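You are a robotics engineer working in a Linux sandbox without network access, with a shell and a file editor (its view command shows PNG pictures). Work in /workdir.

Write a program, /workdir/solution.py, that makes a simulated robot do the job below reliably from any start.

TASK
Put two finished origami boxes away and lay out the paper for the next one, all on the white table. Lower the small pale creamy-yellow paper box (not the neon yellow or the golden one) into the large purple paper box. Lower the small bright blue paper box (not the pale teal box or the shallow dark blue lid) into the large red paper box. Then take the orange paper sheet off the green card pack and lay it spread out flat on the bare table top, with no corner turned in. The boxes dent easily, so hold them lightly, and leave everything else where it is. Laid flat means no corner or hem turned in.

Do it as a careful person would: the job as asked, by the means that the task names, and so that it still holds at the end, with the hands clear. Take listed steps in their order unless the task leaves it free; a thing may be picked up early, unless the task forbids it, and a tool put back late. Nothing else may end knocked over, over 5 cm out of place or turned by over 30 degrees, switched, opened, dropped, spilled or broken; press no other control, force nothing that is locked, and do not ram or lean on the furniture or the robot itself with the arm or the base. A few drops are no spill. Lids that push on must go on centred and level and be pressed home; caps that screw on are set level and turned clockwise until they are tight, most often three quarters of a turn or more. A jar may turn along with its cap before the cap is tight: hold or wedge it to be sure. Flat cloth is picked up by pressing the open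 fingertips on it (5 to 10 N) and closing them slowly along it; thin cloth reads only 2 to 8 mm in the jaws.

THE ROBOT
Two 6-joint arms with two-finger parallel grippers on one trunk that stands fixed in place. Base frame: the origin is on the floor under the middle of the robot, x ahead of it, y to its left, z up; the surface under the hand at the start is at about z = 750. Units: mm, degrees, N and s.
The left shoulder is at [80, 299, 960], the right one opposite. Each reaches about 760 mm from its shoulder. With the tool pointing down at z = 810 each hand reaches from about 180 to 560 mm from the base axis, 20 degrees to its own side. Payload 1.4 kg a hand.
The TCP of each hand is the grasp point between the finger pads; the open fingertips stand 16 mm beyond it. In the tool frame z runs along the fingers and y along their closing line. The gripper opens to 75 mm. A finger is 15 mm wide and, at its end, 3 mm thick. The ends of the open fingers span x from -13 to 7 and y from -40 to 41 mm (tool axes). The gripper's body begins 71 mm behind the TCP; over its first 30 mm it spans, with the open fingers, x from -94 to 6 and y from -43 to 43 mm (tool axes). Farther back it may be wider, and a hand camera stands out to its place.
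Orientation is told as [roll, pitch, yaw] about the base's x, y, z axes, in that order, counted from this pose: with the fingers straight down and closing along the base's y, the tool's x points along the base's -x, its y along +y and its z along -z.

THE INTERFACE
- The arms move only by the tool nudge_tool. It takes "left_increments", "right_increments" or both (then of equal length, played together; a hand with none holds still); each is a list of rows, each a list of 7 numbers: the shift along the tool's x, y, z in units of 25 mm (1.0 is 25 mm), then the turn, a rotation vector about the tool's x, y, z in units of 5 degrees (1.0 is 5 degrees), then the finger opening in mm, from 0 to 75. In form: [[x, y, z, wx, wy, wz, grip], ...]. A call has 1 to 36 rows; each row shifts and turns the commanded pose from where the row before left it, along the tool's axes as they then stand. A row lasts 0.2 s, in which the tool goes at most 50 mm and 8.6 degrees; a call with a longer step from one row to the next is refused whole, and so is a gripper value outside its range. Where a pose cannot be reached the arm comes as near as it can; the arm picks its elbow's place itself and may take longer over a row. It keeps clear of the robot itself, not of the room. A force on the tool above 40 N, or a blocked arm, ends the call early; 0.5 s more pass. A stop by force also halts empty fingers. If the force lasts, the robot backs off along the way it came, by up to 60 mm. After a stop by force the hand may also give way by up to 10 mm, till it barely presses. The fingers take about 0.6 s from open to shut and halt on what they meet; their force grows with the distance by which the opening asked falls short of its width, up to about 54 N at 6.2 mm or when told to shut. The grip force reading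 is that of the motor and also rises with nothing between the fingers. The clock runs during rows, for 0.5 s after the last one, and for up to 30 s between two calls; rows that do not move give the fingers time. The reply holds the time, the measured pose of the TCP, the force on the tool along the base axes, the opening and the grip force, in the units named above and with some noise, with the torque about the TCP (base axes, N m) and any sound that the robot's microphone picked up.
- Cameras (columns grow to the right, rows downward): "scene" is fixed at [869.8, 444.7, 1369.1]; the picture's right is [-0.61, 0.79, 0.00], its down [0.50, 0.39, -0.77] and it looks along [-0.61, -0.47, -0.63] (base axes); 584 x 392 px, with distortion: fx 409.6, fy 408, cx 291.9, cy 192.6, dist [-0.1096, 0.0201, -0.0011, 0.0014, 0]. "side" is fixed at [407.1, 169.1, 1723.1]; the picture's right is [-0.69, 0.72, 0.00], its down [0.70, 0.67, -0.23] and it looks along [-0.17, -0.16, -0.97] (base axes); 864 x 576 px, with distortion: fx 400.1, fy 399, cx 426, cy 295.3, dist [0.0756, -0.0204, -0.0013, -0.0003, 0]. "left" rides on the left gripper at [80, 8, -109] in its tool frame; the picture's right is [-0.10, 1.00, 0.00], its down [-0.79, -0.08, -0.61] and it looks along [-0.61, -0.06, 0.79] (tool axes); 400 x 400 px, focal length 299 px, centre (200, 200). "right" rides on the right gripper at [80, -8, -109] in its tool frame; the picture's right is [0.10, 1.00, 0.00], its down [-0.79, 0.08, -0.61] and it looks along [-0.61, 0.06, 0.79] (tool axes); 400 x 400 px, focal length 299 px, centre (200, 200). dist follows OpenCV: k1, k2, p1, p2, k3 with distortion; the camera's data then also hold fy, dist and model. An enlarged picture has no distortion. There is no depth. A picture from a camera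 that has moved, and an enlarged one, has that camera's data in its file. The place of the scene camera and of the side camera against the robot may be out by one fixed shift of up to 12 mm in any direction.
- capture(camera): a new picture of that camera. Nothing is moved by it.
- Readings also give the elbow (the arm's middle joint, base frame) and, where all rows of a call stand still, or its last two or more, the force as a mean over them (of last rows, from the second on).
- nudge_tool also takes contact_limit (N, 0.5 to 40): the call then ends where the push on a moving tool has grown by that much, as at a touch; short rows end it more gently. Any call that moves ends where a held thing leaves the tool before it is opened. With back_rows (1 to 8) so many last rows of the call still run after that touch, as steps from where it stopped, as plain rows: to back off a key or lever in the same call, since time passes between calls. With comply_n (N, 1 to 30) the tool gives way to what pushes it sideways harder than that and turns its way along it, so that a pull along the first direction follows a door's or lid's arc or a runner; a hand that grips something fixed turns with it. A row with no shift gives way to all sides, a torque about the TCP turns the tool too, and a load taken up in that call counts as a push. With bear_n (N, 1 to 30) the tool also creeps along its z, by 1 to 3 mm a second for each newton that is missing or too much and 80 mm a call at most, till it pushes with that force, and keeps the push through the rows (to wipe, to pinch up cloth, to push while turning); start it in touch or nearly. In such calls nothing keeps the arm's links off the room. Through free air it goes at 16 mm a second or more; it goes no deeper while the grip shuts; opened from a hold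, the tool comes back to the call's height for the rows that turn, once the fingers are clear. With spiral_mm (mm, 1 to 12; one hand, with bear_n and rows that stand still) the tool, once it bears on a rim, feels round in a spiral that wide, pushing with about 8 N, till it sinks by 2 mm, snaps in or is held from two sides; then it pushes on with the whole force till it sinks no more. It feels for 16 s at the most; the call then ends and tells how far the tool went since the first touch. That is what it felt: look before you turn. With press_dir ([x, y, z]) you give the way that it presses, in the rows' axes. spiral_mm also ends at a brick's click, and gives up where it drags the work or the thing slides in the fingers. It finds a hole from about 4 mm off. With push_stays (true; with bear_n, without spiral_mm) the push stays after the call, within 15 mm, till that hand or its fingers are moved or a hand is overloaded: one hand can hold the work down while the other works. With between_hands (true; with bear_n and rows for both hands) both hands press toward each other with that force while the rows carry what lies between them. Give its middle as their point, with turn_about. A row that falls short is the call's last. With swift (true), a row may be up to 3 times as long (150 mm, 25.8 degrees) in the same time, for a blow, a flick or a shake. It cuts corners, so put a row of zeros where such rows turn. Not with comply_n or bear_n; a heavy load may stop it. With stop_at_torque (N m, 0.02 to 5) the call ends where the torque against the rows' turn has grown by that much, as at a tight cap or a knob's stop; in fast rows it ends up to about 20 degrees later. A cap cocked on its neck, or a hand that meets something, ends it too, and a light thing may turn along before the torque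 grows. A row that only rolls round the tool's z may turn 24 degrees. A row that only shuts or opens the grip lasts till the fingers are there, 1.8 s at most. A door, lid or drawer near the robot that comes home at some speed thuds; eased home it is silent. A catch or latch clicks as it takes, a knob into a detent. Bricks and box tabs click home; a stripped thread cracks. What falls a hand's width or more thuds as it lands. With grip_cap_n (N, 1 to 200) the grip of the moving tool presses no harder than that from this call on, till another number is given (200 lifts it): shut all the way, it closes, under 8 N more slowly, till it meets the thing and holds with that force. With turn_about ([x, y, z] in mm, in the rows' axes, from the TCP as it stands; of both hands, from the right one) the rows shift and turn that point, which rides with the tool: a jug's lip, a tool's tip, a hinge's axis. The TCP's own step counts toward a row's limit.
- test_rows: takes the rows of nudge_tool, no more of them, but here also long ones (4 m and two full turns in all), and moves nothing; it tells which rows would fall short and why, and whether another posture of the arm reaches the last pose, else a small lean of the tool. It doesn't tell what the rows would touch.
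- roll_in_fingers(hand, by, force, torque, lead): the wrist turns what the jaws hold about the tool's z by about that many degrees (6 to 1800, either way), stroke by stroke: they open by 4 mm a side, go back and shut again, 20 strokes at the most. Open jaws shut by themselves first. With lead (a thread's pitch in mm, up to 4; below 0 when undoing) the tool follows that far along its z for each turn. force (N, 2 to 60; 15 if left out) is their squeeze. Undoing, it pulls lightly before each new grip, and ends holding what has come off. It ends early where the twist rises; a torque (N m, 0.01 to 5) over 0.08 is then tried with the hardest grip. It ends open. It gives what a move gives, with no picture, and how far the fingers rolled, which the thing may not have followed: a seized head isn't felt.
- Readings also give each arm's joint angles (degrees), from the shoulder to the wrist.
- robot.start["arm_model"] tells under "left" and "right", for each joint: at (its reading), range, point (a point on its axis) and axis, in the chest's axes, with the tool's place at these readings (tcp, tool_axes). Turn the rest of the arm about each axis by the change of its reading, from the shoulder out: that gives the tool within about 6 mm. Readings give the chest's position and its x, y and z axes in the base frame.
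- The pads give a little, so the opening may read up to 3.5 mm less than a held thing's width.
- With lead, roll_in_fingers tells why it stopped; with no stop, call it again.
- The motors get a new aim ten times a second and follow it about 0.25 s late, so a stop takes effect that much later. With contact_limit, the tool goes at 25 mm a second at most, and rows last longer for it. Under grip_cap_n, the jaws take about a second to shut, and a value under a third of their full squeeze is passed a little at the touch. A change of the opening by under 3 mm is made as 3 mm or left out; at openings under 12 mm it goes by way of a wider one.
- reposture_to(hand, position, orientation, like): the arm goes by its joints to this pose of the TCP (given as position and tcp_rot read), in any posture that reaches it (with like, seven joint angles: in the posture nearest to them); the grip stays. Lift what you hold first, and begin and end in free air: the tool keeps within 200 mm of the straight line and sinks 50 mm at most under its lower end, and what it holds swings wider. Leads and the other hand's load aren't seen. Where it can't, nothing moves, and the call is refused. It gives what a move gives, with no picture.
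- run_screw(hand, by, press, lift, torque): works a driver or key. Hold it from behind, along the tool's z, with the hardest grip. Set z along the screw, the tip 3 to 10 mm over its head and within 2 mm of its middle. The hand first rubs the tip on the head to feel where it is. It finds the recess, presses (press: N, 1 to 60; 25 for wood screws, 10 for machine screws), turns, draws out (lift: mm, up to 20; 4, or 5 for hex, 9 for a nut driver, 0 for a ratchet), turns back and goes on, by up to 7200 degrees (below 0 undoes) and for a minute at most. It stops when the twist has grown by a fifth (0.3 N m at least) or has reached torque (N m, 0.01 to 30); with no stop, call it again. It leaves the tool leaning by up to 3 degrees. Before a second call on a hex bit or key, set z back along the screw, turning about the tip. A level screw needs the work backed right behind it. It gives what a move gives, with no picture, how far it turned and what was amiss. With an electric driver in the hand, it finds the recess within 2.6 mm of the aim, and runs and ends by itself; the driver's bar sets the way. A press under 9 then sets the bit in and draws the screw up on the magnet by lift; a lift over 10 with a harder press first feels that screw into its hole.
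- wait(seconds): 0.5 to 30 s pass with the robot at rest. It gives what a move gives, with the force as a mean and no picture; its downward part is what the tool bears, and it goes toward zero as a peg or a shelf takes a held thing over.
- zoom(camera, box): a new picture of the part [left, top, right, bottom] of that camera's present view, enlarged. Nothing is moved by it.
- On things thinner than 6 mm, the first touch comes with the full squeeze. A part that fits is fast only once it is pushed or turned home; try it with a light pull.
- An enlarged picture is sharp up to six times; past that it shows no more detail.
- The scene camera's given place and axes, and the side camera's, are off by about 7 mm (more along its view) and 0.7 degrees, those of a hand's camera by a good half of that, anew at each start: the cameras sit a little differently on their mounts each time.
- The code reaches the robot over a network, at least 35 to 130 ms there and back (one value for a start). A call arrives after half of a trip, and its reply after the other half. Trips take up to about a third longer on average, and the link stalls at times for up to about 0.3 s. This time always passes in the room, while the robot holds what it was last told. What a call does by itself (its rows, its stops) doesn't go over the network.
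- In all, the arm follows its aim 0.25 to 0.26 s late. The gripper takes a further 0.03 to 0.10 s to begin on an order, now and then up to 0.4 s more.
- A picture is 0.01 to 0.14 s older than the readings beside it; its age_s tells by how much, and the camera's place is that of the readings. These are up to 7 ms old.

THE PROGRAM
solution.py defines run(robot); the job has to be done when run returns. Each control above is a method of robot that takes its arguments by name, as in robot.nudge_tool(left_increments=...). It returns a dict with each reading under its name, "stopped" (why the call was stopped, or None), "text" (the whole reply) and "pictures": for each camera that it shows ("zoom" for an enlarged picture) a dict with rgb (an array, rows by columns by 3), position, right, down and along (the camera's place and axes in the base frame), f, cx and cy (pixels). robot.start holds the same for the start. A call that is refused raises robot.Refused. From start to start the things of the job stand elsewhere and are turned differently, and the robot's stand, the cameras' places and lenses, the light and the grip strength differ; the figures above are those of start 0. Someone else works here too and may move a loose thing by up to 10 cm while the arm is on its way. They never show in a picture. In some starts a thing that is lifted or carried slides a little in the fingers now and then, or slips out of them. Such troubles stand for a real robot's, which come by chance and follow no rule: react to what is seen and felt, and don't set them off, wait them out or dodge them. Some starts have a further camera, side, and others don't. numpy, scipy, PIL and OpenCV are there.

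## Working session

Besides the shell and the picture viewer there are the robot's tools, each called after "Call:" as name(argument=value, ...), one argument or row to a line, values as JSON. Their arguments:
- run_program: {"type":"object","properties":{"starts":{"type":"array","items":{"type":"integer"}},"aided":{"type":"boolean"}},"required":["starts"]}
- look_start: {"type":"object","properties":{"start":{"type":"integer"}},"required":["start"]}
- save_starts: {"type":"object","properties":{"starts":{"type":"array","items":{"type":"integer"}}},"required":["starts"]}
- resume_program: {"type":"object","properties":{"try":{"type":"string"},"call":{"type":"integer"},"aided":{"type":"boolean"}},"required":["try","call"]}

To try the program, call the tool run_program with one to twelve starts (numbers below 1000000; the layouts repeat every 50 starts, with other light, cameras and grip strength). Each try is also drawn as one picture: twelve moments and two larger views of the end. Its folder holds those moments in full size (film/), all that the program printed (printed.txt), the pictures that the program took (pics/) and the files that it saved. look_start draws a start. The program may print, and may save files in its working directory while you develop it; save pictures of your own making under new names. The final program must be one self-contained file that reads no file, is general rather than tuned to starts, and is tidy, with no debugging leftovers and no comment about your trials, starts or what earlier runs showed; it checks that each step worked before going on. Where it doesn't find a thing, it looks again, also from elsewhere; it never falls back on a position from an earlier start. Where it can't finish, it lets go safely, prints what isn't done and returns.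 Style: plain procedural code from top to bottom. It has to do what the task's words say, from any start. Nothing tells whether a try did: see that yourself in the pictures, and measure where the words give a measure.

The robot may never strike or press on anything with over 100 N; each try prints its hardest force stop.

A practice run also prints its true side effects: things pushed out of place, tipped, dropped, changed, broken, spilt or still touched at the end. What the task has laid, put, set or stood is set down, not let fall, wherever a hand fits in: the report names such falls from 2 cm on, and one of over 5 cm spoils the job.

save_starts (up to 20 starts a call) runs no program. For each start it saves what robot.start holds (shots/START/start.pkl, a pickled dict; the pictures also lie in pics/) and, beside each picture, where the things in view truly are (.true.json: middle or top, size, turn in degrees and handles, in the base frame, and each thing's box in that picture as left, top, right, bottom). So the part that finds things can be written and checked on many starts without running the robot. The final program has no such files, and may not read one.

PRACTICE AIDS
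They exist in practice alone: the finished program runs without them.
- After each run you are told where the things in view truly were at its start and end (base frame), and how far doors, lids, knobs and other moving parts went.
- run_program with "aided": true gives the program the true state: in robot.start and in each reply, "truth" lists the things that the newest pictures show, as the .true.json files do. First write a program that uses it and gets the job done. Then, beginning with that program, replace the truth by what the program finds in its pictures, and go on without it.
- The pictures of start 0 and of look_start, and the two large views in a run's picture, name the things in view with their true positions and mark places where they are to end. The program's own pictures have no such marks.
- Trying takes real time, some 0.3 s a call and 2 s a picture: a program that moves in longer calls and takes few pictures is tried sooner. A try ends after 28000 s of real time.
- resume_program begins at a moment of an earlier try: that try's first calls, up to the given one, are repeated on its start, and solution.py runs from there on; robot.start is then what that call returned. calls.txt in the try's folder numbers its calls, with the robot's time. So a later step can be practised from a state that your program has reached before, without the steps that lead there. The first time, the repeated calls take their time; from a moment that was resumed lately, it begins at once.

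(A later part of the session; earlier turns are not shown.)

Call:
run_program(
  starts=[7013,7035,7036,7045,7119,7127,7000,7002,7014,7018,7022,7025],
)

```text
start 7013: the program ran to its end; ended at 283 s after 181 calls; force stops 0; side effects: none; picture: runs/065_start7013/film.png
truly, at the start (base frame, mm): pale yellow paper box middle [589.0, -262.0, 788.0], turned -110.0 degrees; purple large paper box middle [472.0, 44.0, 768.0], turned 179.0 degrees; blue paper box middle [565.0, -235.0, 763.0], turned -109.0 degrees; red large paper box middle [339.0, -196.0, 768.0], turned 67.0 degrees; orange paper sheet middle [198.0, -311.0, 763.0], its own corners [[191.0, -205.0, 763.0], [92.0, -319.0, 763.0], [205.0, -417.0, 763.0], [304.0, -304.0, 763.0]], 100% lying open; white craft table top [347.0, -346.0, 750.0], turned -135.0 degrees; sealed card pack middle [198.0, -311.0, 756.0], turned -135.0 degrees; pale green paper sheet middle [403.0, -403.0, 751.0], its own corners [[407.0, -297.0, 752.0], [297.0, -398.0, 754.0], [398.0, -509.0, 750.0], [509.0, -407.0, 750.0]], 100% lying open; pale teal paper box middle [546.0, -458.0, 788.0], turned -93.0 degrees; golden yellow paper box middle [441.0, -557.0, 763.0], turned -180.0 degrees; green paper box middle [514.0, -488.0, 763.0], turned -166.0 degrees; bone folder middle [195.0, -626.0, 753.0], turned -51.0 degrees; hot pink paper box middle [571.0, -416.0, 763.0], turned -152.0 degrees; neon yellow paper box middle [606.0, -306.0, 763.0], turned -107.0 degrees; coat button middle [629.0, -120.0, 752.0], turned -106.0 degrees; coat button middle [654.0, -60.0, 752.0], turned -69.0 degrees
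truly, at the end (base frame, mm): pale yellow paper box middle [469.0, 39.0, 764.0], turned -88.0 degrees; purple large paper box middle [470.0, 37.0, 768.0], turned -179.0 degrees; blue paper box middle [334.0, -201.0, 764.0], turned -114.0 degrees; red large paper box middle [334.0, -195.0, 768.0], turned 66.0 degrees; orange paper sheet middle [256.0, -510.0, 750.0], its own corners [[243.0, -405.0, 750.0], [150.0, -523.0, 750.0], [269.0, -616.0, 750.0], [361.0, -498.0, 750.0]], 100% lying open; white craft table top [347.0, -346.0, 750.0], turned -135.0 degrees; sealed card pack middle [198.0, -311.0, 756.0], turned -135.0 degrees; pale green paper sheet middle [403.0, -403.0, 751.0], its own corners [[407.0, -297.0, 752.0], [297.0, -398.0, 754.0], [398.0, -509.0, 750.0], [509.0, -407.0, 750.0]], 100% lying open; bone folder middle [195.0, -626.0, 753.0], turned -51.0 degrees; golden yellow paper box middle [441.0, -557.0, 763.0], turned -180.0 degrees; green paper box middle [514.0, -488.0, 763.0], turned -166.0 degrees; pale teal paper box middle [546.0, -458.0, 788.0], turned -93.0 degrees; hot pink paper box middle [571.0, -416.0, 763.0], turned -152.0 degrees; rubber stamp middle [283.0, -778.0, 789.0], turned -125.0 degrees
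truly, parts that move: ink pad lid turns from 0 (shut) to 180 (open) degrees: 180 at the start, 180 to 180 on the way, 180 at the end

start 7035: the program ran to its end; ended at 473 s after 305 calls; force stops 0; side effects: none; picture: runs/065_start7035/film.png
truly, at the start (base frame, mm): pale yellow paper box middle [624.0, -226.0, 788.0], turned -110.0 degrees; purple large paper box middle [468.0, 110.0, 768.0], turned 101.0 degrees; blue paper box middle [600.0, -200.0, 763.0], turned -109.0 degrees; red large paper box middle [469.0, -64.0, 768.0], turned -136.0 degrees; orange paper sheet middle [233.0, -276.0, 763.0], its own corners [[226.0, -170.0, 763.0], [128.0, -283.0, 763.0], [241.0, -382.0, 763.0], [339.0, -268.0, 763.0]], 100% lying open; white craft table top [382.0, -311.0, 750.0], turned -135.0 degrees; sealed card pack middle [233.0, -276.0, 756.0], turned -135.0 degrees; pale green paper sheet middle [438.0, -367.0, 751.0], its own corners [[443.0, -261.0, 752.0], [332.0, -363.0, 754.0], [433.0, -473.0, 750.0], [544.0, -372.0, 750.0]], 100% lying open; pale teal paper box middle [582.0, -423.0, 788.0], turned -93.0 degrees; green paper box middle [549.0, -453.0, 763.0], turned -166.0 degrees; golden yellow paper box middle [476.0, -521.0, 763.0], turned -180.0 degrees; hot pink paper box middle [606.0, -381.0, 763.0], turned -152.0 degrees; neon yellow paper box middle [642.0, -271.0, 763.0], turned -107.0 degrees; bone folder middle [230.0, -590.0, 753.0], turned -51.0 degrees
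truly, at the end (base frame, mm): pale yellow paper box middle [464.0, 109.0, 764.0], turned -84.0 degrees; purple large paper box middle [468.0, 109.0, 768.0], turned 101.0 degrees; blue paper box middle [468.0, -65.0, 764.0], turned -47.0 degrees; red large paper box middle [470.0, -68.0, 768.0], turned -134.0 degrees; orange paper sheet middle [283.0, -475.0, 750.0], its own corners [[315.0, -374.0, 750.0], [182.0, -443.0, 750.0], [251.0, -576.0, 750.0], [384.0, -507.0, 750.0]], 100% lying open; white craft table top [382.0, -311.0, 750.0], turned -135.0 degrees; bone folder middle [230.0, -590.0, 753.0], turned -51.0 degrees; sealed card pack middle [233.0, -276.0, 756.0], turned -135.0 degrees; pale green paper sheet middle [438.0, -367.0, 751.0], its own corners [[443.0, -261.0, 752.0], [332.0, -363.0, 754.0], [433.0, -473.0, 750.0], [544.0, -372.0, 750.0]], 100% lying open; golden yellow paper box middle [476.0, -521.0, 763.0], turned -180.0 degrees; rubber stamp middle [318.0, -742.0, 789.0], turned -125.0 degrees; green paper box middle [549.0, -453.0, 763.0], turned -166.0 degrees; pale teal paper box middle [582.0, -423.0, 788.0], turned -93.0 degrees
truly, parts that move: ink pad lid turns from 0 (shut) to 180 (open) degrees: 180 at the start, 180 to 180 on the way, 180 at the end

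start 7036: the program ran to its end; ended at 322 s after 176 calls; force stops 0; side effects: none; picture: runs/065_start7036/film.png
truly, at the start (base frame, mm): pale yellow paper box middle [624.0, -226.0, 788.0], turned -110.0 degrees; purple large paper box middle [463.0, -153.0, 768.0], turned -146.0 degrees; blue paper box middle [600.0, -200.0, 763.0], turned -109.0 degrees; red large paper box middle [346.0, -39.0, 768.0], turned -44.0 degrees; orange paper sheet middle [233.0, -276.0, 763.0], its own corners [[226.0, -170.0, 763.0], [128.0, -283.0, 763.0], [241.0, -382.0, 763.0], [339.0, -268.0, 763.0]], 100% lying open; white craft table top [382.0, -311.0, 750.0], turned -135.0 degrees; sealed card pack middle [233.0, -276.0, 756.0], turned -135.0 degrees; pale green paper sheet middle [438.0, -367.0, 751.0], its own corners [[443.0, -261.0, 752.0], [332.0, -363.0, 754.0], [433.0, -473.0, 750.0], [544.0, -372.0, 750.0]], 100% lying open; pale teal paper box middle [582.0, -423.0, 788.0], turned -93.0 degrees; golden yellow paper box middle [476.0, -521.0, 763.0], turned -180.0 degrees; green paper box middle [549.0, -453.0, 763.0], turned -166.0 degrees; bone folder middle [230.0, -590.0, 753.0], turned -51.0 degrees; hot pink paper box middle [606.0, -381.0, 763.0], turned -152.0 degrees; neon yellow paper box middle [642.0, -271.0, 763.0], turned -107.0 degrees
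truly, at the end (base frame, mm): pale yellow paper box middle [460.0, -153.0, 764.0], turned -55.0 degrees; purple large paper box middle [463.0, -157.0, 768.0], turned -143.0 degrees; blue paper box middle [345.0, -42.0, 764.0], turned -45.0 degrees; red large paper box middle [348.0, -44.0, 768.0], turned -41.0 degrees; orange paper sheet middle [287.0, -468.0, 750.0], its own corners [[279.0, -363.0, 750.0], [182.0, -477.0, 750.0], [296.0, -574.0, 750.0], [393.0, -460.0, 750.0]], 100% lying open; white craft table top [382.0, -311.0, 750.0], turned -135.0 degrees; bone folder middle [230.0, -590.0, 753.0], turned -51.0 degrees; sealed card pack middle [233.0, -276.0, 756.0], turned -135.0 degrees; pale green paper sheet middle [438.0, -367.0, 751.0], its own corners [[443.0, -261.0, 752.0], [332.0, -363.0, 754.0], [433.0, -473.0, 750.0], [544.0, -372.0, 750.0]], 100% lying open; golden yellow paper box middle [476.0, -521.0, 763.0], turned -180.0 degrees; rubber stamp middle [318.0, -742.0, 789.0], turned -125.0 degrees; green paper box middle [549.0, -453.0, 763.0], turned -166.0 degrees; pale teal paper box middle [582.0, -423.0, 788.0], turned -93.0 degrees
truly, parts that move: ink pad lid turns from 0 (shut) to 180 (open) degrees: 180 at the start, 180 to 180 on the way, 180 at the end

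start 7045: the program ran to its end; ended at 234 s after 164 calls; force stops 0; side effects: none; picture: runs/065_start7045/film.png
truly, at the start (base frame, mm): pale yellow paper box middle [589.0, -262.0, 788.0], turned -110.0 degrees; purple large paper box middle [528.0, -54.0, 768.0], turned -157.0 degrees; blue paper box middle [565.0, -235.0, 763.0], turned -109.0 degrees; red large paper box middle [419.0, 34.0, 768.0], turned -27.0 degrees; orange paper sheet middle [198.0, -311.0, 763.0], its own corners [[191.0, -205.0, 763.0], [92.0, -319.0, 763.0], [205.0, -417.0, 763.0], [304.0, -304.0, 763.0]], 100% lying open; white craft table top [347.0, -346.0, 750.0], turned -135.0 degrees; sealed card pack middle [198.0, -311.0, 756.0], turned -135.0 degrees; pale green paper sheet middle [403.0, -403.0, 751.0], its own corners [[407.0, -297.0, 752.0], [297.0, -398.0, 754.0], [398.0, -509.0, 750.0], [509.0, -407.0, 750.0]], 100% lying open; pale teal paper box middle [546.0, -458.0, 788.0], turned -93.0 degrees; golden yellow paper box middle [441.0, -557.0, 763.0], turned -180.0 degrees; green paper box middle [514.0, -488.0, 763.0], turned -166.0 degrees; bone folder middle [195.0, -626.0, 753.0], turned -51.0 degrees; hot pink paper box middle [571.0, -416.0, 763.0], turned -152.0 degrees; neon yellow paper box middle [606.0, -306.0, 763.0], turned -107.0 degrees
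truly, at the end (base frame, mm): pale yellow paper box middle [527.0, -56.0, 764.0], turned -65.0 degrees; purple large paper box middle [529.0, -58.0, 768.0], turned -155.0 degrees; blue paper box middle [415.0, 29.0, 764.0], turned -118.0 degrees; red large paper box middle [415.0, 35.0, 768.0], turned -27.0 degrees; orange paper sheet middle [363.0, -165.0, 750.0], its own corners [[352.0, -60.0, 750.0], [257.0, -176.0, 750.0], [373.0, -271.0, 750.0], [468.0, -154.0, 750.0]], 100% lying open; white craft table top [347.0, -346.0, 750.0], turned -135.0 degrees; sealed card pack middle [198.0, -311.0, 756.0], turned -135.0 degrees; pale green paper sheet middle [403.0, -403.0, 751.0], its own corners [[407.0, -297.0, 752.0], [297.0, -398.0, 754.0], [398.0, -509.0, 750.0], [509.0, -407.0, 750.0]], 100% lying open; bone folder middle [195.0, -626.0, 753.0], turned -51.0 degrees; golden yellow paper box middle [441.0, -557.0, 763.0], turned -180.0 degrees; pale teal paper box middle [546.0, -458.0, 788.0], turned -93.0 degrees; green paper box middle [514.0, -488.0, 763.0], turned -166.0 degrees; hot pink paper box middle [571.0, -416.0, 763.0], turned -152.0 degrees; rubber stamp middle [283.0, -778.0, 789.0], turned -125.0 degrees

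start 7119: the program ran to its end; ended at 451 s after 286 calls; force stops 0; side effects: none; picture: runs/065_start7119/film.png
truly, at the start (base frame, mm): pale yellow paper box middle [589.0, -332.0, 788.0], turned -110.0 degrees; purple large paper box middle [626.0, 15.0, 768.0], turned 21.0 degrees; blue paper box middle [565.0, -306.0, 763.0], turned -109.0 degrees; red large paper box middle [452.0, -32.0, 768.0], turned -177.0 degrees; orange paper sheet middle [198.0, -382.0, 763.0], its own corners [[191.0, -276.0, 763.0], [92.0, -389.0, 763.0], [205.0, -488.0, 763.0], [304.0, -374.0, 763.0]], 100% lying open; white craft table top [346.0, -417.0, 750.0], turned -135.0 degrees; sealed card pack middle [198.0, -382.0, 756.0], turned -135.0 degrees; pale green paper sheet middle [403.0, -473.0, 751.0], its own corners [[407.0, -367.0, 752.0], [297.0, -469.0, 754.0], [398.0, -579.0, 750.0], [509.0, -478.0, 750.0]], 100% lying open; pale teal paper box middle [546.0, -529.0, 788.0], turned -93.0 degrees; neon yellow paper box middle [606.0, -377.0, 763.0], turned -107.0 degrees; hot pink paper box middle [571.0, -487.0, 763.0], turned -152.0 degrees; green paper box middle [514.0, -559.0, 763.0], turned -166.0 degrees; golden yellow paper box middle [440.0, -627.0, 763.0], turned -180.0 degrees; coat button middle [629.0, -191.0, 752.0], turned -106.0 degrees
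truly, at the end (base frame, mm): pale yellow paper box middle [621.0, 19.0, 764.0], turned -65.0 degrees; purple large paper box middle [616.0, 16.0, 768.0], turned 26.0 degrees; blue paper box middle [449.0, -41.0, 764.0], turned -89.0 degrees; red large paper box middle [446.0, -34.0, 768.0], turned -179.0 degrees; orange paper sheet middle [342.0, -199.0, 750.0], its own corners [[331.0, -94.0, 750.0], [236.0, -210.0, 750.0], [352.0, -305.0, 750.0], [447.0, -189.0, 750.0]], 100% lying open; white craft table top [346.0, -417.0, 750.0], turned -135.0 degrees; sealed card pack middle [198.0, -382.0, 756.0], turned -135.0 degrees; pale green paper sheet middle [403.0, -473.0, 751.0], its own corners [[407.0, -367.0, 752.0], [297.0, -469.0, 754.0], [398.0, -579.0, 750.0], [509.0, -478.0, 750.0]], 100% lying open; bone folder middle [194.0, -697.0, 753.0], turned -51.0 degrees; golden yellow paper box middle [440.0, -627.0, 763.0], turned -180.0 degrees; pale teal paper box middle [546.0, -529.0, 788.0], turned -93.0 degrees; green paper box middle [514.0, -559.0, 763.0], turned -166.0 degrees; hot pink paper box middle [571.0, -487.0, 763.0], turned -152.0 degrees
The left hand: stopped in row 11 (left hand): the held thing left the tool; the commanded pose is now the measured one

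start 7127: the program ran to its end; ended at 236 s after 160 calls; force stops 0; side effects: none; picture: runs/065_start7127/film.png
truly, at the start (base frame, mm): pale yellow paper box middle [602.0, 231.0, 788.0], turned -65.0 degrees; purple large paper box middle [317.0, 256.0, 768.0], turned 109.0 degrees; blue paper box middle [566.0, 233.0, 763.0], turned -64.0 degrees; red large paper box middle [355.0, 107.0, 768.0], turned -31.0 degrees; orange paper sheet middle [360.0, -80.0, 763.0], its own corners [[280.0, -10.0, 763.0], [290.0, -160.0, 763.0], [440.0, -150.0, 763.0], [430.0, 0.0, 763.0]], 100% lying open; white craft table top [490.0, 0.0, 750.0], turned -90.0 degrees; sealed card pack middle [360.0, -80.0, 756.0], turned -90.0 degrees; coat button middle [530.0, 360.0, 752.0], turned -61.0 degrees; coat button middle [505.0, 420.0, 752.0], turned -24.0 degrees; coat button middle [570.0, 410.0, 752.0], turned -77.0 degrees; coat button middle [490.0, 500.0, 752.0], turned -19.0 degrees; coat button middle [610.0, 360.0, 752.0], turned -3.0 degrees; coat button middle [540.0, 470.0, 752.0], turned -40.0 degrees; pale green paper sheet middle [570.0, 0.0, 751.0], its own corners [[498.0, 78.0, 752.0], [492.0, -72.0, 754.0], [641.0, -78.0, 750.0], [648.0, 72.0, 750.0]], 100% lying open; neon yellow paper box middle [646.0, 212.0, 763.0], turned -62.0 degrees; coat button middle [600.0, 465.0, 752.0], turned -56.0 degrees
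truly, at the end (base frame, mm): pale yellow paper box middle [312.0, 258.0, 764.0], turned -157.0 degrees; purple large paper box middle [310.0, 256.0, 768.0], turned 114.0 degrees; blue paper box middle [356.0, 108.0, 764.0], turned -119.0 degrees; red large paper box middle [353.0, 109.0, 768.0], turned -31.0 degrees; orange paper sheet middle [325.0, -315.0, 750.0], its own corners [[244.0, -246.0, 750.0], [256.0, -395.0, 750.0], [405.0, -384.0, 750.0], [394.0, -234.0, 750.0]], 100% lying open; white craft table top [490.0, 0.0, 750.0], turned -90.0 degrees; coat button middle [490.0, 500.0, 752.0], turned -19.0 degrees; coat button middle [505.0, 420.0, 752.0], turned -24.0 degrees; coat button middle [530.0, 360.0, 752.0], turned -61.0 degrees; coat button middle [540.0, 470.0, 752.0], turned -40.0 degrees; eraser middle [530.0, 560.0, 756.0], turned -70.0 degrees; coat button middle [570.0, 410.0, 752.0], turned -77.0 degrees

start 7000: the program ran to its end; ended at 260 s after 172 calls; force stops 0; side effects: none; picture: runs/065_start7000/film.png
truly, at the start (base frame, mm): pale yellow paper box middle [602.0, 231.0, 788.0], turned -65.0 degrees; purple large paper box middle [280.0, 197.0, 768.0], turned 167.0 degrees; blue paper box middle [566.0, 233.0, 763.0], turned -64.0 degrees; red large paper box middle [437.0, 150.0, 768.0], turned -47.0 degrees; orange paper sheet middle [360.0, -80.0, 763.0], its own corners [[280.0, -10.0, 763.0], [290.0, -160.0, 763.0], [440.0, -150.0, 763.0], [430.0, 0.0, 763.0]], 100% lying open; white craft table top [490.0, 0.0, 750.0], turned -90.0 degrees; sealed card pack middle [360.0, -80.0, 756.0], turned -90.0 degrees; coat button middle [530.0, 360.0, 752.0], turned -61.0 degrees; coat button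 middle [505.0, 420.0, 752.0], turned -24.0 degrees; coat button middle [570.0, 410.0, 752.0], turned -77.0 degrees; pale green paper sheet middle [570.0, 0.0, 751.0], its own corners [[498.0, 78.0, 752.0], [492.0, -72.0, 754.0], [641.0, -78.0, 750.0], [648.0, 72.0, 750.0]], 100% lying open; coat button middle [490.0, 500.0, 752.0], turned -19.0 degrees; coat button middle [610.0, 360.0, 752.0], turned -3.0 degrees; coat button middle [540.0, 470.0, 752.0], turned -40.0 degrees; neon yellow paper box middle [646.0, 212.0, 763.0], turned -62.0 degrees; coat button middle [600.0, 465.0, 752.0], turned -56.0 degrees
truly, at the end (base frame, mm): pale yellow paper box middle [276.0, 200.0, 764.0], turned 167.0 degrees; purple large paper box middle [280.0, 197.0, 768.0], turned 167.0 degrees; blue paper box middle [429.0, 155.0, 764.0], turned 44.0 degrees; red large paper box middle [436.0, 150.0, 768.0], turned -45.0 degrees; orange paper sheet middle [296.0, -322.0, 750.0], its own corners [[220.0, -248.0, 750.0], [221.0, -398.0, 750.0], [371.0, -397.0, 750.0], [370.0, -247.0, 750.0]], 100% lying open; white craft table top [490.0, 0.0, 750.0], turned -90.0 degrees; coat button middle [490.0, 500.0, 752.0], turned -19.0 degrees; coat button middle [505.0, 420.0, 752.0], turned -24.0 degrees; coat button middle [530.0, 360.0, 752.0], turned -61.0 degrees; coat button middle [540.0, 470.0, 752.0], turned -40.0 degrees; eraser middle [530.0, 560.0, 756.0], turned -70.0 degrees; coat button middle [570.0, 410.0, 752.0], turned -77.0 degrees

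start 7002: the program ran to its end; ended at 218 s after 150 calls; force stops 0; side effects: none; picture: runs/065_start7002/film.png
truly, at the start (base frame, mm): pale yellow paper box middle [602.0, 231.0, 788.0], turned -65.0 degrees; purple large paper box middle [384.0, 279.0, 768.0], turned 119.0 degrees; blue paper box middle [566.0, 233.0, 763.0], turned -64.0 degrees; red large paper box middle [283.0, 149.0, 768.0], turned 63.0 degrees; orange paper sheet middle [360.0, -80.0, 763.0], its own corners [[280.0, -10.0, 763.0], [290.0, -160.0, 763.0], [440.0, -150.0, 763.0], [430.0, 0.0, 763.0]], 100% lying open; white craft table top [490.0, 0.0, 750.0], turned -90.0 degrees; sealed card pack middle [360.0, -80.0, 756.0], turned -90.0 degrees; coat button middle [530.0, 360.0, 752.0], turned -61.0 degrees; coat button middle [505.0, 420.0, 752.0], turned -24.0 degrees; pale green paper sheet middle [570.0, 0.0, 751.0], its own corners [[498.0, 78.0, 752.0], [492.0, -72.0, 754.0], [641.0, -78.0, 750.0], [648.0, 72.0, 750.0]], 100% lying open; coat button middle [490.0, 500.0, 752.0], turned -19.0 degrees; coat button middle [570.0, 410.0, 752.0], turned -77.0 degrees; coat button middle [540.0, 470.0, 752.0], turned -40.0 degrees; coat button middle [610.0, 360.0, 752.0], turned -3.0 degrees; coat button middle [600.0, 465.0, 752.0], turned -56.0 degrees; eraser middle [530.0, 560.0, 756.0], turned -70.0 degrees
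truly, at the end (base frame, mm): pale yellow paper box middle [381.0, 278.0, 764.0], turned -63.0 degrees; purple large paper box middle [381.0, 282.0, 768.0], turned 118.0 degrees; blue paper box middle [279.0, 152.0, 764.0], turned 154.0 degrees; red large paper box middle [285.0, 149.0, 768.0], turned 62.0 degrees; orange paper sheet middle [388.0, -282.0, 750.0], its own corners [[307.0, -213.0, 750.0], [319.0, -362.0, 750.0], [468.0, -350.0, 750.0], [457.0, -201.0, 750.0]], 100% lying open; white craft table top [490.0, 0.0, 750.0], turned -90.0 degrees; coat button middle [490.0, 500.0, 752.0], turned -19.0 degrees; coat button middle [505.0, 420.0, 752.0], turned -24.0 degrees; coat button middle [530.0, 360.0, 752.0], turned -61.0 degrees; coat button middle [540.0, 470.0, 752.0], turned -40.0 degrees; eraser middle [530.0, 560.0, 756.0], turned -70.0 degrees; coat button middle [570.0, 410.0, 752.0], turned -77.0 degrees

start 7014: the program ran to its end; ended at 232 s after 175 calls; force stops 0; side effects: none; picture: runs/065_start7014/film.png
truly, at the start (base frame, mm): pale yellow paper box middle [652.0, 231.0, 788.0], turned -65.0 degrees; purple large paper box middle [464.0, 626.0, 768.0], turned -67.0 degrees; blue paper box middle [616.0, 233.0, 763.0], turned -64.0 degrees; red large paper box middle [389.0, 335.0, 768.0], turned -25.0 degrees; orange paper sheet middle [410.0, -80.0, 763.0], its own corners [[330.0, -10.0, 763.0], [340.0, -160.0, 763.0], [490.0, -150.0, 763.0], [480.0, 0.0, 763.0]], 100% lying open; white craft table top [540.0, 0.0, 750.0], turned -90.0 degrees; sealed card pack middle [410.0, -80.0, 756.0], turned -90.0 degrees; coat button middle [555.0, 420.0, 752.0], turned -24.0 degrees; coat button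 middle [540.0, 500.0, 752.0], turned -19.0 degrees; coat button middle [580.0, 360.0, 752.0], turned -61.0 degrees; coat button middle [590.0, 470.0, 752.0], turned -40.0 degrees; coat button middle [620.0, 410.0, 752.0], turned -77.0 degrees; eraser middle [580.0, 560.0, 756.0], turned -70.0 degrees; pale green paper sheet middle [620.0, 0.0, 751.0], its own corners [[548.0, 78.0, 752.0], [542.0, -72.0, 754.0], [691.0, -78.0, 750.0], [698.0, 72.0, 750.0]], 100% lying open; coat button middle [650.0, 465.0, 752.0], turned -56.0 degrees; coat button middle [660.0, 360.0, 752.0], turned -3.0 degrees
truly, at the end (base frame, mm): pale yellow paper box middle [466.0, 626.0, 764.0], turned -66.0 degrees; purple large paper box middle [463.0, 627.0, 768.0], turned -67.0 degrees; blue paper box middle [387.0, 332.0, 764.0], turned -22.0 degrees; red large paper box middle [387.0, 335.0, 768.0], turned -26.0 degrees; orange paper sheet middle [382.0, -321.0, 750.0], its own corners [[295.0, -261.0, 750.0], [322.0, -408.0, 750.0], [469.0, -381.0, 750.0], [443.0, -234.0, 750.0]], 100% lying open; white craft table top [540.0, 0.0, 750.0], turned -90.0 degrees; coat button middle [540.0, 500.0, 752.0], turned -19.0 degrees; coat button middle [555.0, 420.0, 752.0], turned -24.0 degrees

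start 7018: the program ran to its end; ended at 226 s after 157 calls; force stops 0; side effects: none; picture: runs/065_start7018/film.png
truly, at the start (base frame, mm): pale yellow paper box middle [602.0, 181.0, 788.0], turned -65.0 degrees; purple large paper box middle [386.0, 309.0, 768.0], turned -4.0 degrees; blue paper box middle [566.0, 183.0, 763.0], turned -64.0 degrees; red large paper box middle [436.0, 136.0, 768.0], turned -18.0 degrees; orange paper sheet middle [360.0, -130.0, 763.0], its own corners [[280.0, -60.0, 763.0], [290.0, -210.0, 763.0], [440.0, -200.0, 763.0], [430.0, -50.0, 763.0]], 100% lying open; white craft table top [490.0, -50.0, 750.0], turned -90.0 degrees; sealed card pack middle [360.0, -130.0, 756.0], turned -90.0 degrees; coat button middle [505.0, 370.0, 752.0], turned -24.0 degrees; coat button middle [530.0, 310.0, 752.0], turned -61.0 degrees; coat button middle [490.0, 450.0, 752.0], turned -19.0 degrees; coat button middle [570.0, 360.0, 752.0], turned -77.0 degrees; coat button middle [540.0, 420.0, 752.0], turned -40.0 degrees; pale green paper sheet middle [570.0, -50.0, 751.0], its own corners [[498.0, 28.0, 752.0], [492.0, -122.0, 754.0], [641.0, -128.0, 750.0], [648.0, 22.0, 750.0]], 100% lying open; coat button middle [610.0, 310.0, 752.0], turned -3.0 degrees; coat button middle [600.0, 415.0, 752.0], turned -56.0 degrees; eraser middle [530.0, 510.0, 756.0], turned -70.0 degrees
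truly, at the end (base frame, mm): pale yellow paper box middle [386.0, 310.0, 764.0], turned -93.0 degrees; purple large paper box middle [385.0, 314.0, 768.0], turned -6.0 degrees; blue paper box middle [436.0, 134.0, 764.0], turned -103.0 degrees; red large paper box middle [436.0, 136.0, 768.0], turned -18.0 degrees; orange paper sheet middle [323.0, -373.0, 750.0], its own corners [[244.0, -302.0, 750.0], [253.0, -452.0, 750.0], [402.0, -443.0, 750.0], [394.0, -293.0, 750.0]], 100% lying open; white craft table top [490.0, -50.0, 750.0], turned -90.0 degrees; coat button middle [490.0, 450.0, 752.0], turned -19.0 degrees; coat button middle [505.0, 370.0, 752.0], turned -24.0 degrees; eraser middle [530.0, 510.0, 756.0], turned -70.0 degrees; coat button middle [540.0, 420.0, 752.0], turned -40.0 degrees; coat button middle [530.0, 310.0, 752.0], turned -61.0 degrees; sealed card pack middle [360.0, -130.0, 756.0], turned -90.0 degrees; coat button middle [570.0, 360.0, 752.0], turned -77.0 degrees; bone folder middle [580.0, -355.0, 753.0], turned -6.0 degrees

start 7022: the program ran to its end; ended at 264 s after 195 calls; force stops 0; side effects: none; picture: runs/065_start7022/film.png
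truly, at the start (base frame, mm): pale yellow paper box middle [602.0, 231.0, 788.0], turned -65.0 degrees; purple large paper box middle [408.0, 562.0, 768.0], turned -53.0 degrees; blue paper box middle [566.0, 233.0, 763.0], turned -64.0 degrees; red large paper box middle [422.0, 237.0, 768.0], turned 31.0 degrees; orange paper sheet middle [360.0, -80.0, 763.0], its own corners [[280.0, -10.0, 763.0], [290.0, -160.0, 763.0], [440.0, -150.0, 763.0], [430.0, 0.0, 763.0]], 100% lying open; white craft table top [490.0, 0.0, 750.0], turned -90.0 degrees; sealed card pack middle [360.0, -80.0, 756.0], turned -90.0 degrees; pale green paper sheet middle [570.0, 0.0, 751.0], its own corners [[498.0, 78.0, 752.0], [492.0, -72.0, 754.0], [641.0, -78.0, 750.0], [648.0, 72.0, 750.0]], 100% lying open; coat button middle [505.0, 420.0, 752.0], turned -24.0 degrees; coat button middle [530.0, 360.0, 752.0], turned -61.0 degrees; coat button middle [490.0, 500.0, 752.0], turned -19.0 degrees; coat button middle [570.0, 410.0, 752.0], turned -77.0 degrees; coat button middle [540.0, 470.0, 752.0], turned -40.0 degrees; coat button middle [610.0, 360.0, 752.0], turned -3.0 degrees
truly, at the end (base frame, mm): pale yellow paper box middle [408.0, 560.0, 764.0], turned -53.0 degrees; purple large paper box middle [408.0, 562.0, 768.0], turned -53.0 degrees; blue paper box middle [417.0, 241.0, 764.0], turned 32.0 degrees; red large paper box middle [423.0, 236.0, 768.0], turned 31.0 degrees; orange paper sheet middle [391.0, -296.0, 750.0], its own corners [[314.0, -222.0, 750.0], [318.0, -372.0, 750.0], [468.0, -369.0, 750.0], [464.0, -219.0, 750.0]], 100% lying open; white craft table top [490.0, 0.0, 750.0], turned -90.0 degrees; coat button middle [490.0, 500.0, 752.0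], turned -19.0 degrees; coat button middle [505.0, 420.0, 752.0], turned -24.0 degrees; coat button middle [530.0, 360.0, 752.0], turned -61.0 degrees; coat button middle [540.0, 470.0, 752.0], turned -40.0 degrees; eraser middle [530.0, 560.0, 756.0], turned -70.0 degrees; coat button middle [570.0, 410.0, 752.0], turned -77.0 degrees

start 7025: the program ran to its end; ended at 278 s after 179 calls; force stops 0; side effects: none; picture: runs/065_start7025/film.png
truly, at the start (base frame, mm): pale yellow paper box middle [589.0, -262.0, 788.0], turned -110.0 degrees; purple large paper box middle [525.0, -91.0, 768.0], turned 96.0 degrees; blue paper box middle [565.0, -235.0, 763.0], turned -109.0 degrees; red large paper box middle [329.0, -61.0, 768.0], turned -125.0 degrees; orange paper sheet middle [198.0, -311.0, 763.0], its own corners [[191.0, -205.0, 763.0], [92.0, -319.0, 763.0], [205.0, -417.0, 763.0], [304.0, -304.0, 763.0]], 100% lying open; white craft table top [346.0, -346.0, 750.0], turned -135.0 degrees; sealed card pack middle [198.0, -311.0, 756.0], turned -135.0 degrees; pale green paper sheet middle [403.0, -403.0, 751.0], its own corners [[407.0, -297.0, 752.0], [297.0, -398.0, 754.0], [398.0, -509.0, 750.0], [509.0, -407.0, 750.0]], 100% lying open; golden yellow paper box middle [440.0, -557.0, 763.0], turned -180.0 degrees; pale teal paper box middle [546.0, -459.0, 788.0], turned -93.0 degrees; green paper box middle [514.0, -489.0, 763.0], turned -166.0 degrees; bone folder middle [194.0, -626.0, 753.0], turned -51.0 degrees; hot pink paper box middle [571.0, -416.0, 763.0], turned -152.0 degrees; neon yellow paper box middle [606.0, -307.0, 763.0], turned -107.0 degrees; coat button middle [629.0, -120.0, 752.0], turned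 -106.0 degrees; rubber stamp middle [283.0, -778.0, 789.0], turned -125.0 degrees
truly, at the end (base frame, mm): pale yellow paper box middle [521.0, -92.0, 764.0], turned -83.0 degrees; purple large paper box middle [524.0, -93.0, 768.0], turned 97.0 degrees; blue paper box middle [329.0, -65.0, 764.0], turned -126.0 degrees; red large paper box middle [329.0, -61.0, 768.0], turned -124.0 degrees; orange paper sheet middle [263.0, -519.0, 750.0], its own corners [[256.0, -413.0, 750.0], [157.0, -526.0, 750.0], [271.0, -625.0, 750.0], [369.0, -512.0, 750.0]], 100% lying open; white craft table top [346.0, -346.0, 750.0], turned -135.0 degrees; sealed card pack middle [198.0, -311.0, 756.0], turned -135.0 degrees; pale green paper sheet middle [403.0, -403.0, 751.0], its own corners [[407.0, -297.0, 752.0], [297.0, -398.0, 754.0], [398.0, -509.0, 750.0], [509.0, -407.0, 750.0]], 100% lying open; bone folder middle [194.0, -626.0, 753.0], turned -51.0 degrees; golden yellow paper box middle [440.0, -557.0, 763.0], turned -180.0 degrees; green paper box middle [514.0, -489.0, 763.0], turned -166.0 degrees; pale teal paper box middle [546.0, -459.0, 788.0], turned -93.0 degrees; rubber stamp middle [283.0, -778.0, 789.0], turned -125.0 degrees; hot pink paper box middle [571.0, -416.0, 763.0], turned -152.0 degrees
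truly, parts that move: ink pad lid turns from 0 (shut) to 180 (open) degrees: 180 at the start, 180 to 180 on the way, 180 at the end
```

```bash
cd /workdir; cat > dev/gaps.py <<'E'
import numpy as np, cv2
def rect(c,yaw,l,w):
    a=np.radians(yaw); R=np.array([[np.cos(a),-np.sin(a)],[np.sin(a),np.cos(a)]])
    return np.array(c)+np.array([[1,1],[1,-1],[-1,-1],[-1,1]])*[l/2,w/2]@R.T
def gap(A,B):
    A,B=np.float32(A),np.float32(B)
    d=lambda P,Q:min(-cv2.pointPolygonTest(Q,tuple(map(float,p)),True) for p in P)
    return min(d(A,B),d(B,A))
def scene(pack,yaw,large):
    a=np.radians(yaw+90); R=np.array([[np.cos(a),-np.sin(a)],[np.sin(a),np.cos(a)]]); f=lambda p:np.array(pack)+(np.array(p)-[360,-80])@R.T
    o={'pack':rect(pack,yaw,212,150),'green':f([[498,78],[492,-72],[641,-78],[648,72]]),'folder':rect(f([580,-305]),yaw+84,150,22),'gold':rect(f([705,-83]),yaw-45,54,54),'neon':rect(f([646,212]),yaw+28,54,54)}
    for k,(c,y) in enumerate(large): o['large%d'%k]=rect(c,y,74,74)
    return o
D={7013:([[243,-405],[150,-523],[269,-616],[361,-498]],(198,-311),-135,[]),
7035:([[315,-374],[182,-443],[251,-576],[384,-507]],(233,-276),-135,[]),
7036:([[279,-363],[182,-477],[296,-574],[393,-460]],(233,-276),-135,[]),
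7045:([[352,-60],[257,-176],[373,-271],[468,-154]],(198,-311),-135,[((529,-58),-155),((415,35),-27)]),
7119:([[331,-94],[236,-210],[352,-305],[447,-189]],(198,-382),-135,[((446,-34),-179)]),
7127:([[244,-246],[256,-395],[405,-384],[394,-234]],(360,-80),-90,[]),
7000:([[220,-248],[221,-398],[371,-397],[370,-247]],(360,-80),-90,[]),
7002:([[307,-213],[319,-362],[468,-350],[457,-201]],(360,-80),-90,[]),
7014:([[295,-261],[322,-408],[469,-381],[443,-234]],(410,-80),-90,[]),
7018:([[244,-302],[253,-452],[402,-443],[394,-293]],(360,-130),-90,[]),
7022:([[314,-222],[318,-372],[468,-369],[464,-219]],(360,-80),-90,[]),
7025:([[256,-413],[157,-526],[271,-625],[369,-512]],(198,-311),-135,[]),
7046:([[233,-376],[134,-490],[248,-588],[346,-475]],(163,-276),-135,[]),
7011:([[211,-427],[106,-534],[214,-639],[318,-531]],(163,-346),-135,[]),
7003:([[253,-399],[136,-493],[231,-610],[347,-515]],(198,-311),-135,[])}
for s,(c,p,y,l) in D.items():
    print(s,sorted((round(gap(c,v)),k) for k,v in scene(p,y,l).items())[:3])
E
python3 dev/gaps.py; md5sum solution.py dev/final_v3.py; cat runs/06[45]_*/printed.txt | cut -c1-90
```

```text
7013 [(20, 'green'), (23, 'pack'), (26, 'folder')]
7035 [(15, 'folder'), (20, 'green'), (21, 'pack')]
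7036 [(19, 'pack'), (20, 'green'), (31, 'folder')]
7045 [(31, 'pack'), (42, 'green'), (64, 'large0')]
7119 [(44, 'pack'), (67, 'large0'), (84, 'green')]
7127 [(48, 'pack'), (105, 'folder'), (189, 'green')]
7000 [(61, 'pack'), (134, 'folder'), (213, 'green')]
7002 [(17, 'pack'), (39, 'folder'), (134, 'green')]
7014 [(48, 'pack'), (97, 'folder'), (190, 'green')]
7018 [(57, 'pack'), (107, 'folder'), (197, 'green')]
7022 [(34, 'pack'), (38, 'folder'), (150, 'green')]
7025 [(24, 'green'), (27, 'folder'), (38, 'pack')]
7046 [(14, 'green'), (35, 'folder'), (38, 'gold')]
7011 [(16, 'pack'), (25, 'green'), (34, 'folder')]
7003 [(17, 'pack'), (27, 'folder'), (34, 'green')]
63147ca1a644ee503295295172e36155  solution.py
63147ca1a644ee503295295172e36155  dev/final_v3.py
The right hand: stopped in row 4 (right hand): the held thing left the tool; the commanded
The right hand: stopped in row 1 (right hand): the held thing left the tool; the commanded
The right hand: stopped in row 1 (right hand): the held thing left the tool; the commanded
The left hand: stopped in row 6 (left hand): the held thing left the tool; the commanded p
The left hand: stopped in row 11 (left hand): the held thing left the tool; the commanded 
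```

View /workdir/runs/065_start7035/film.png

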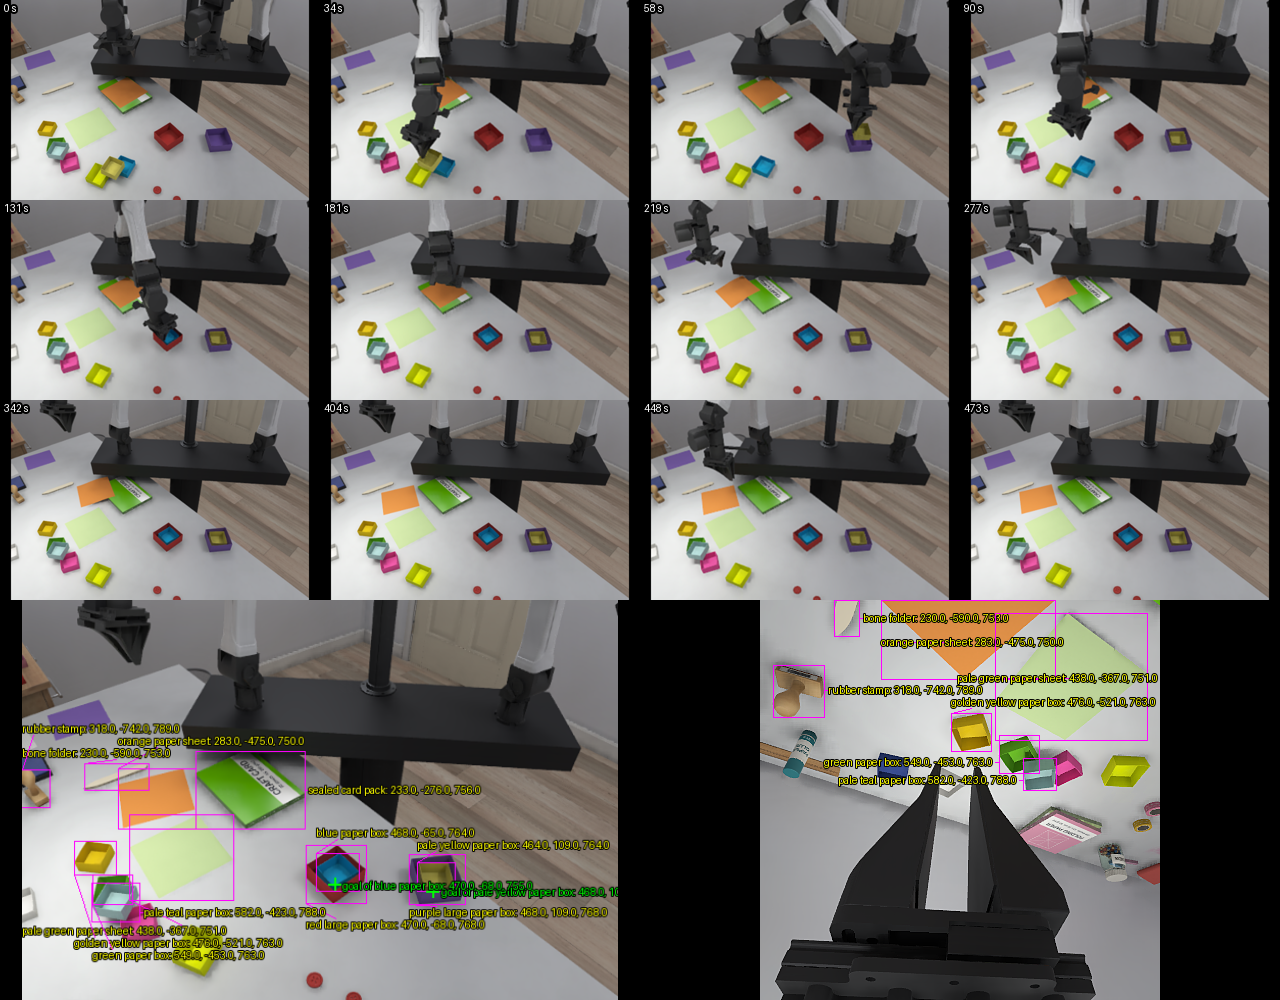

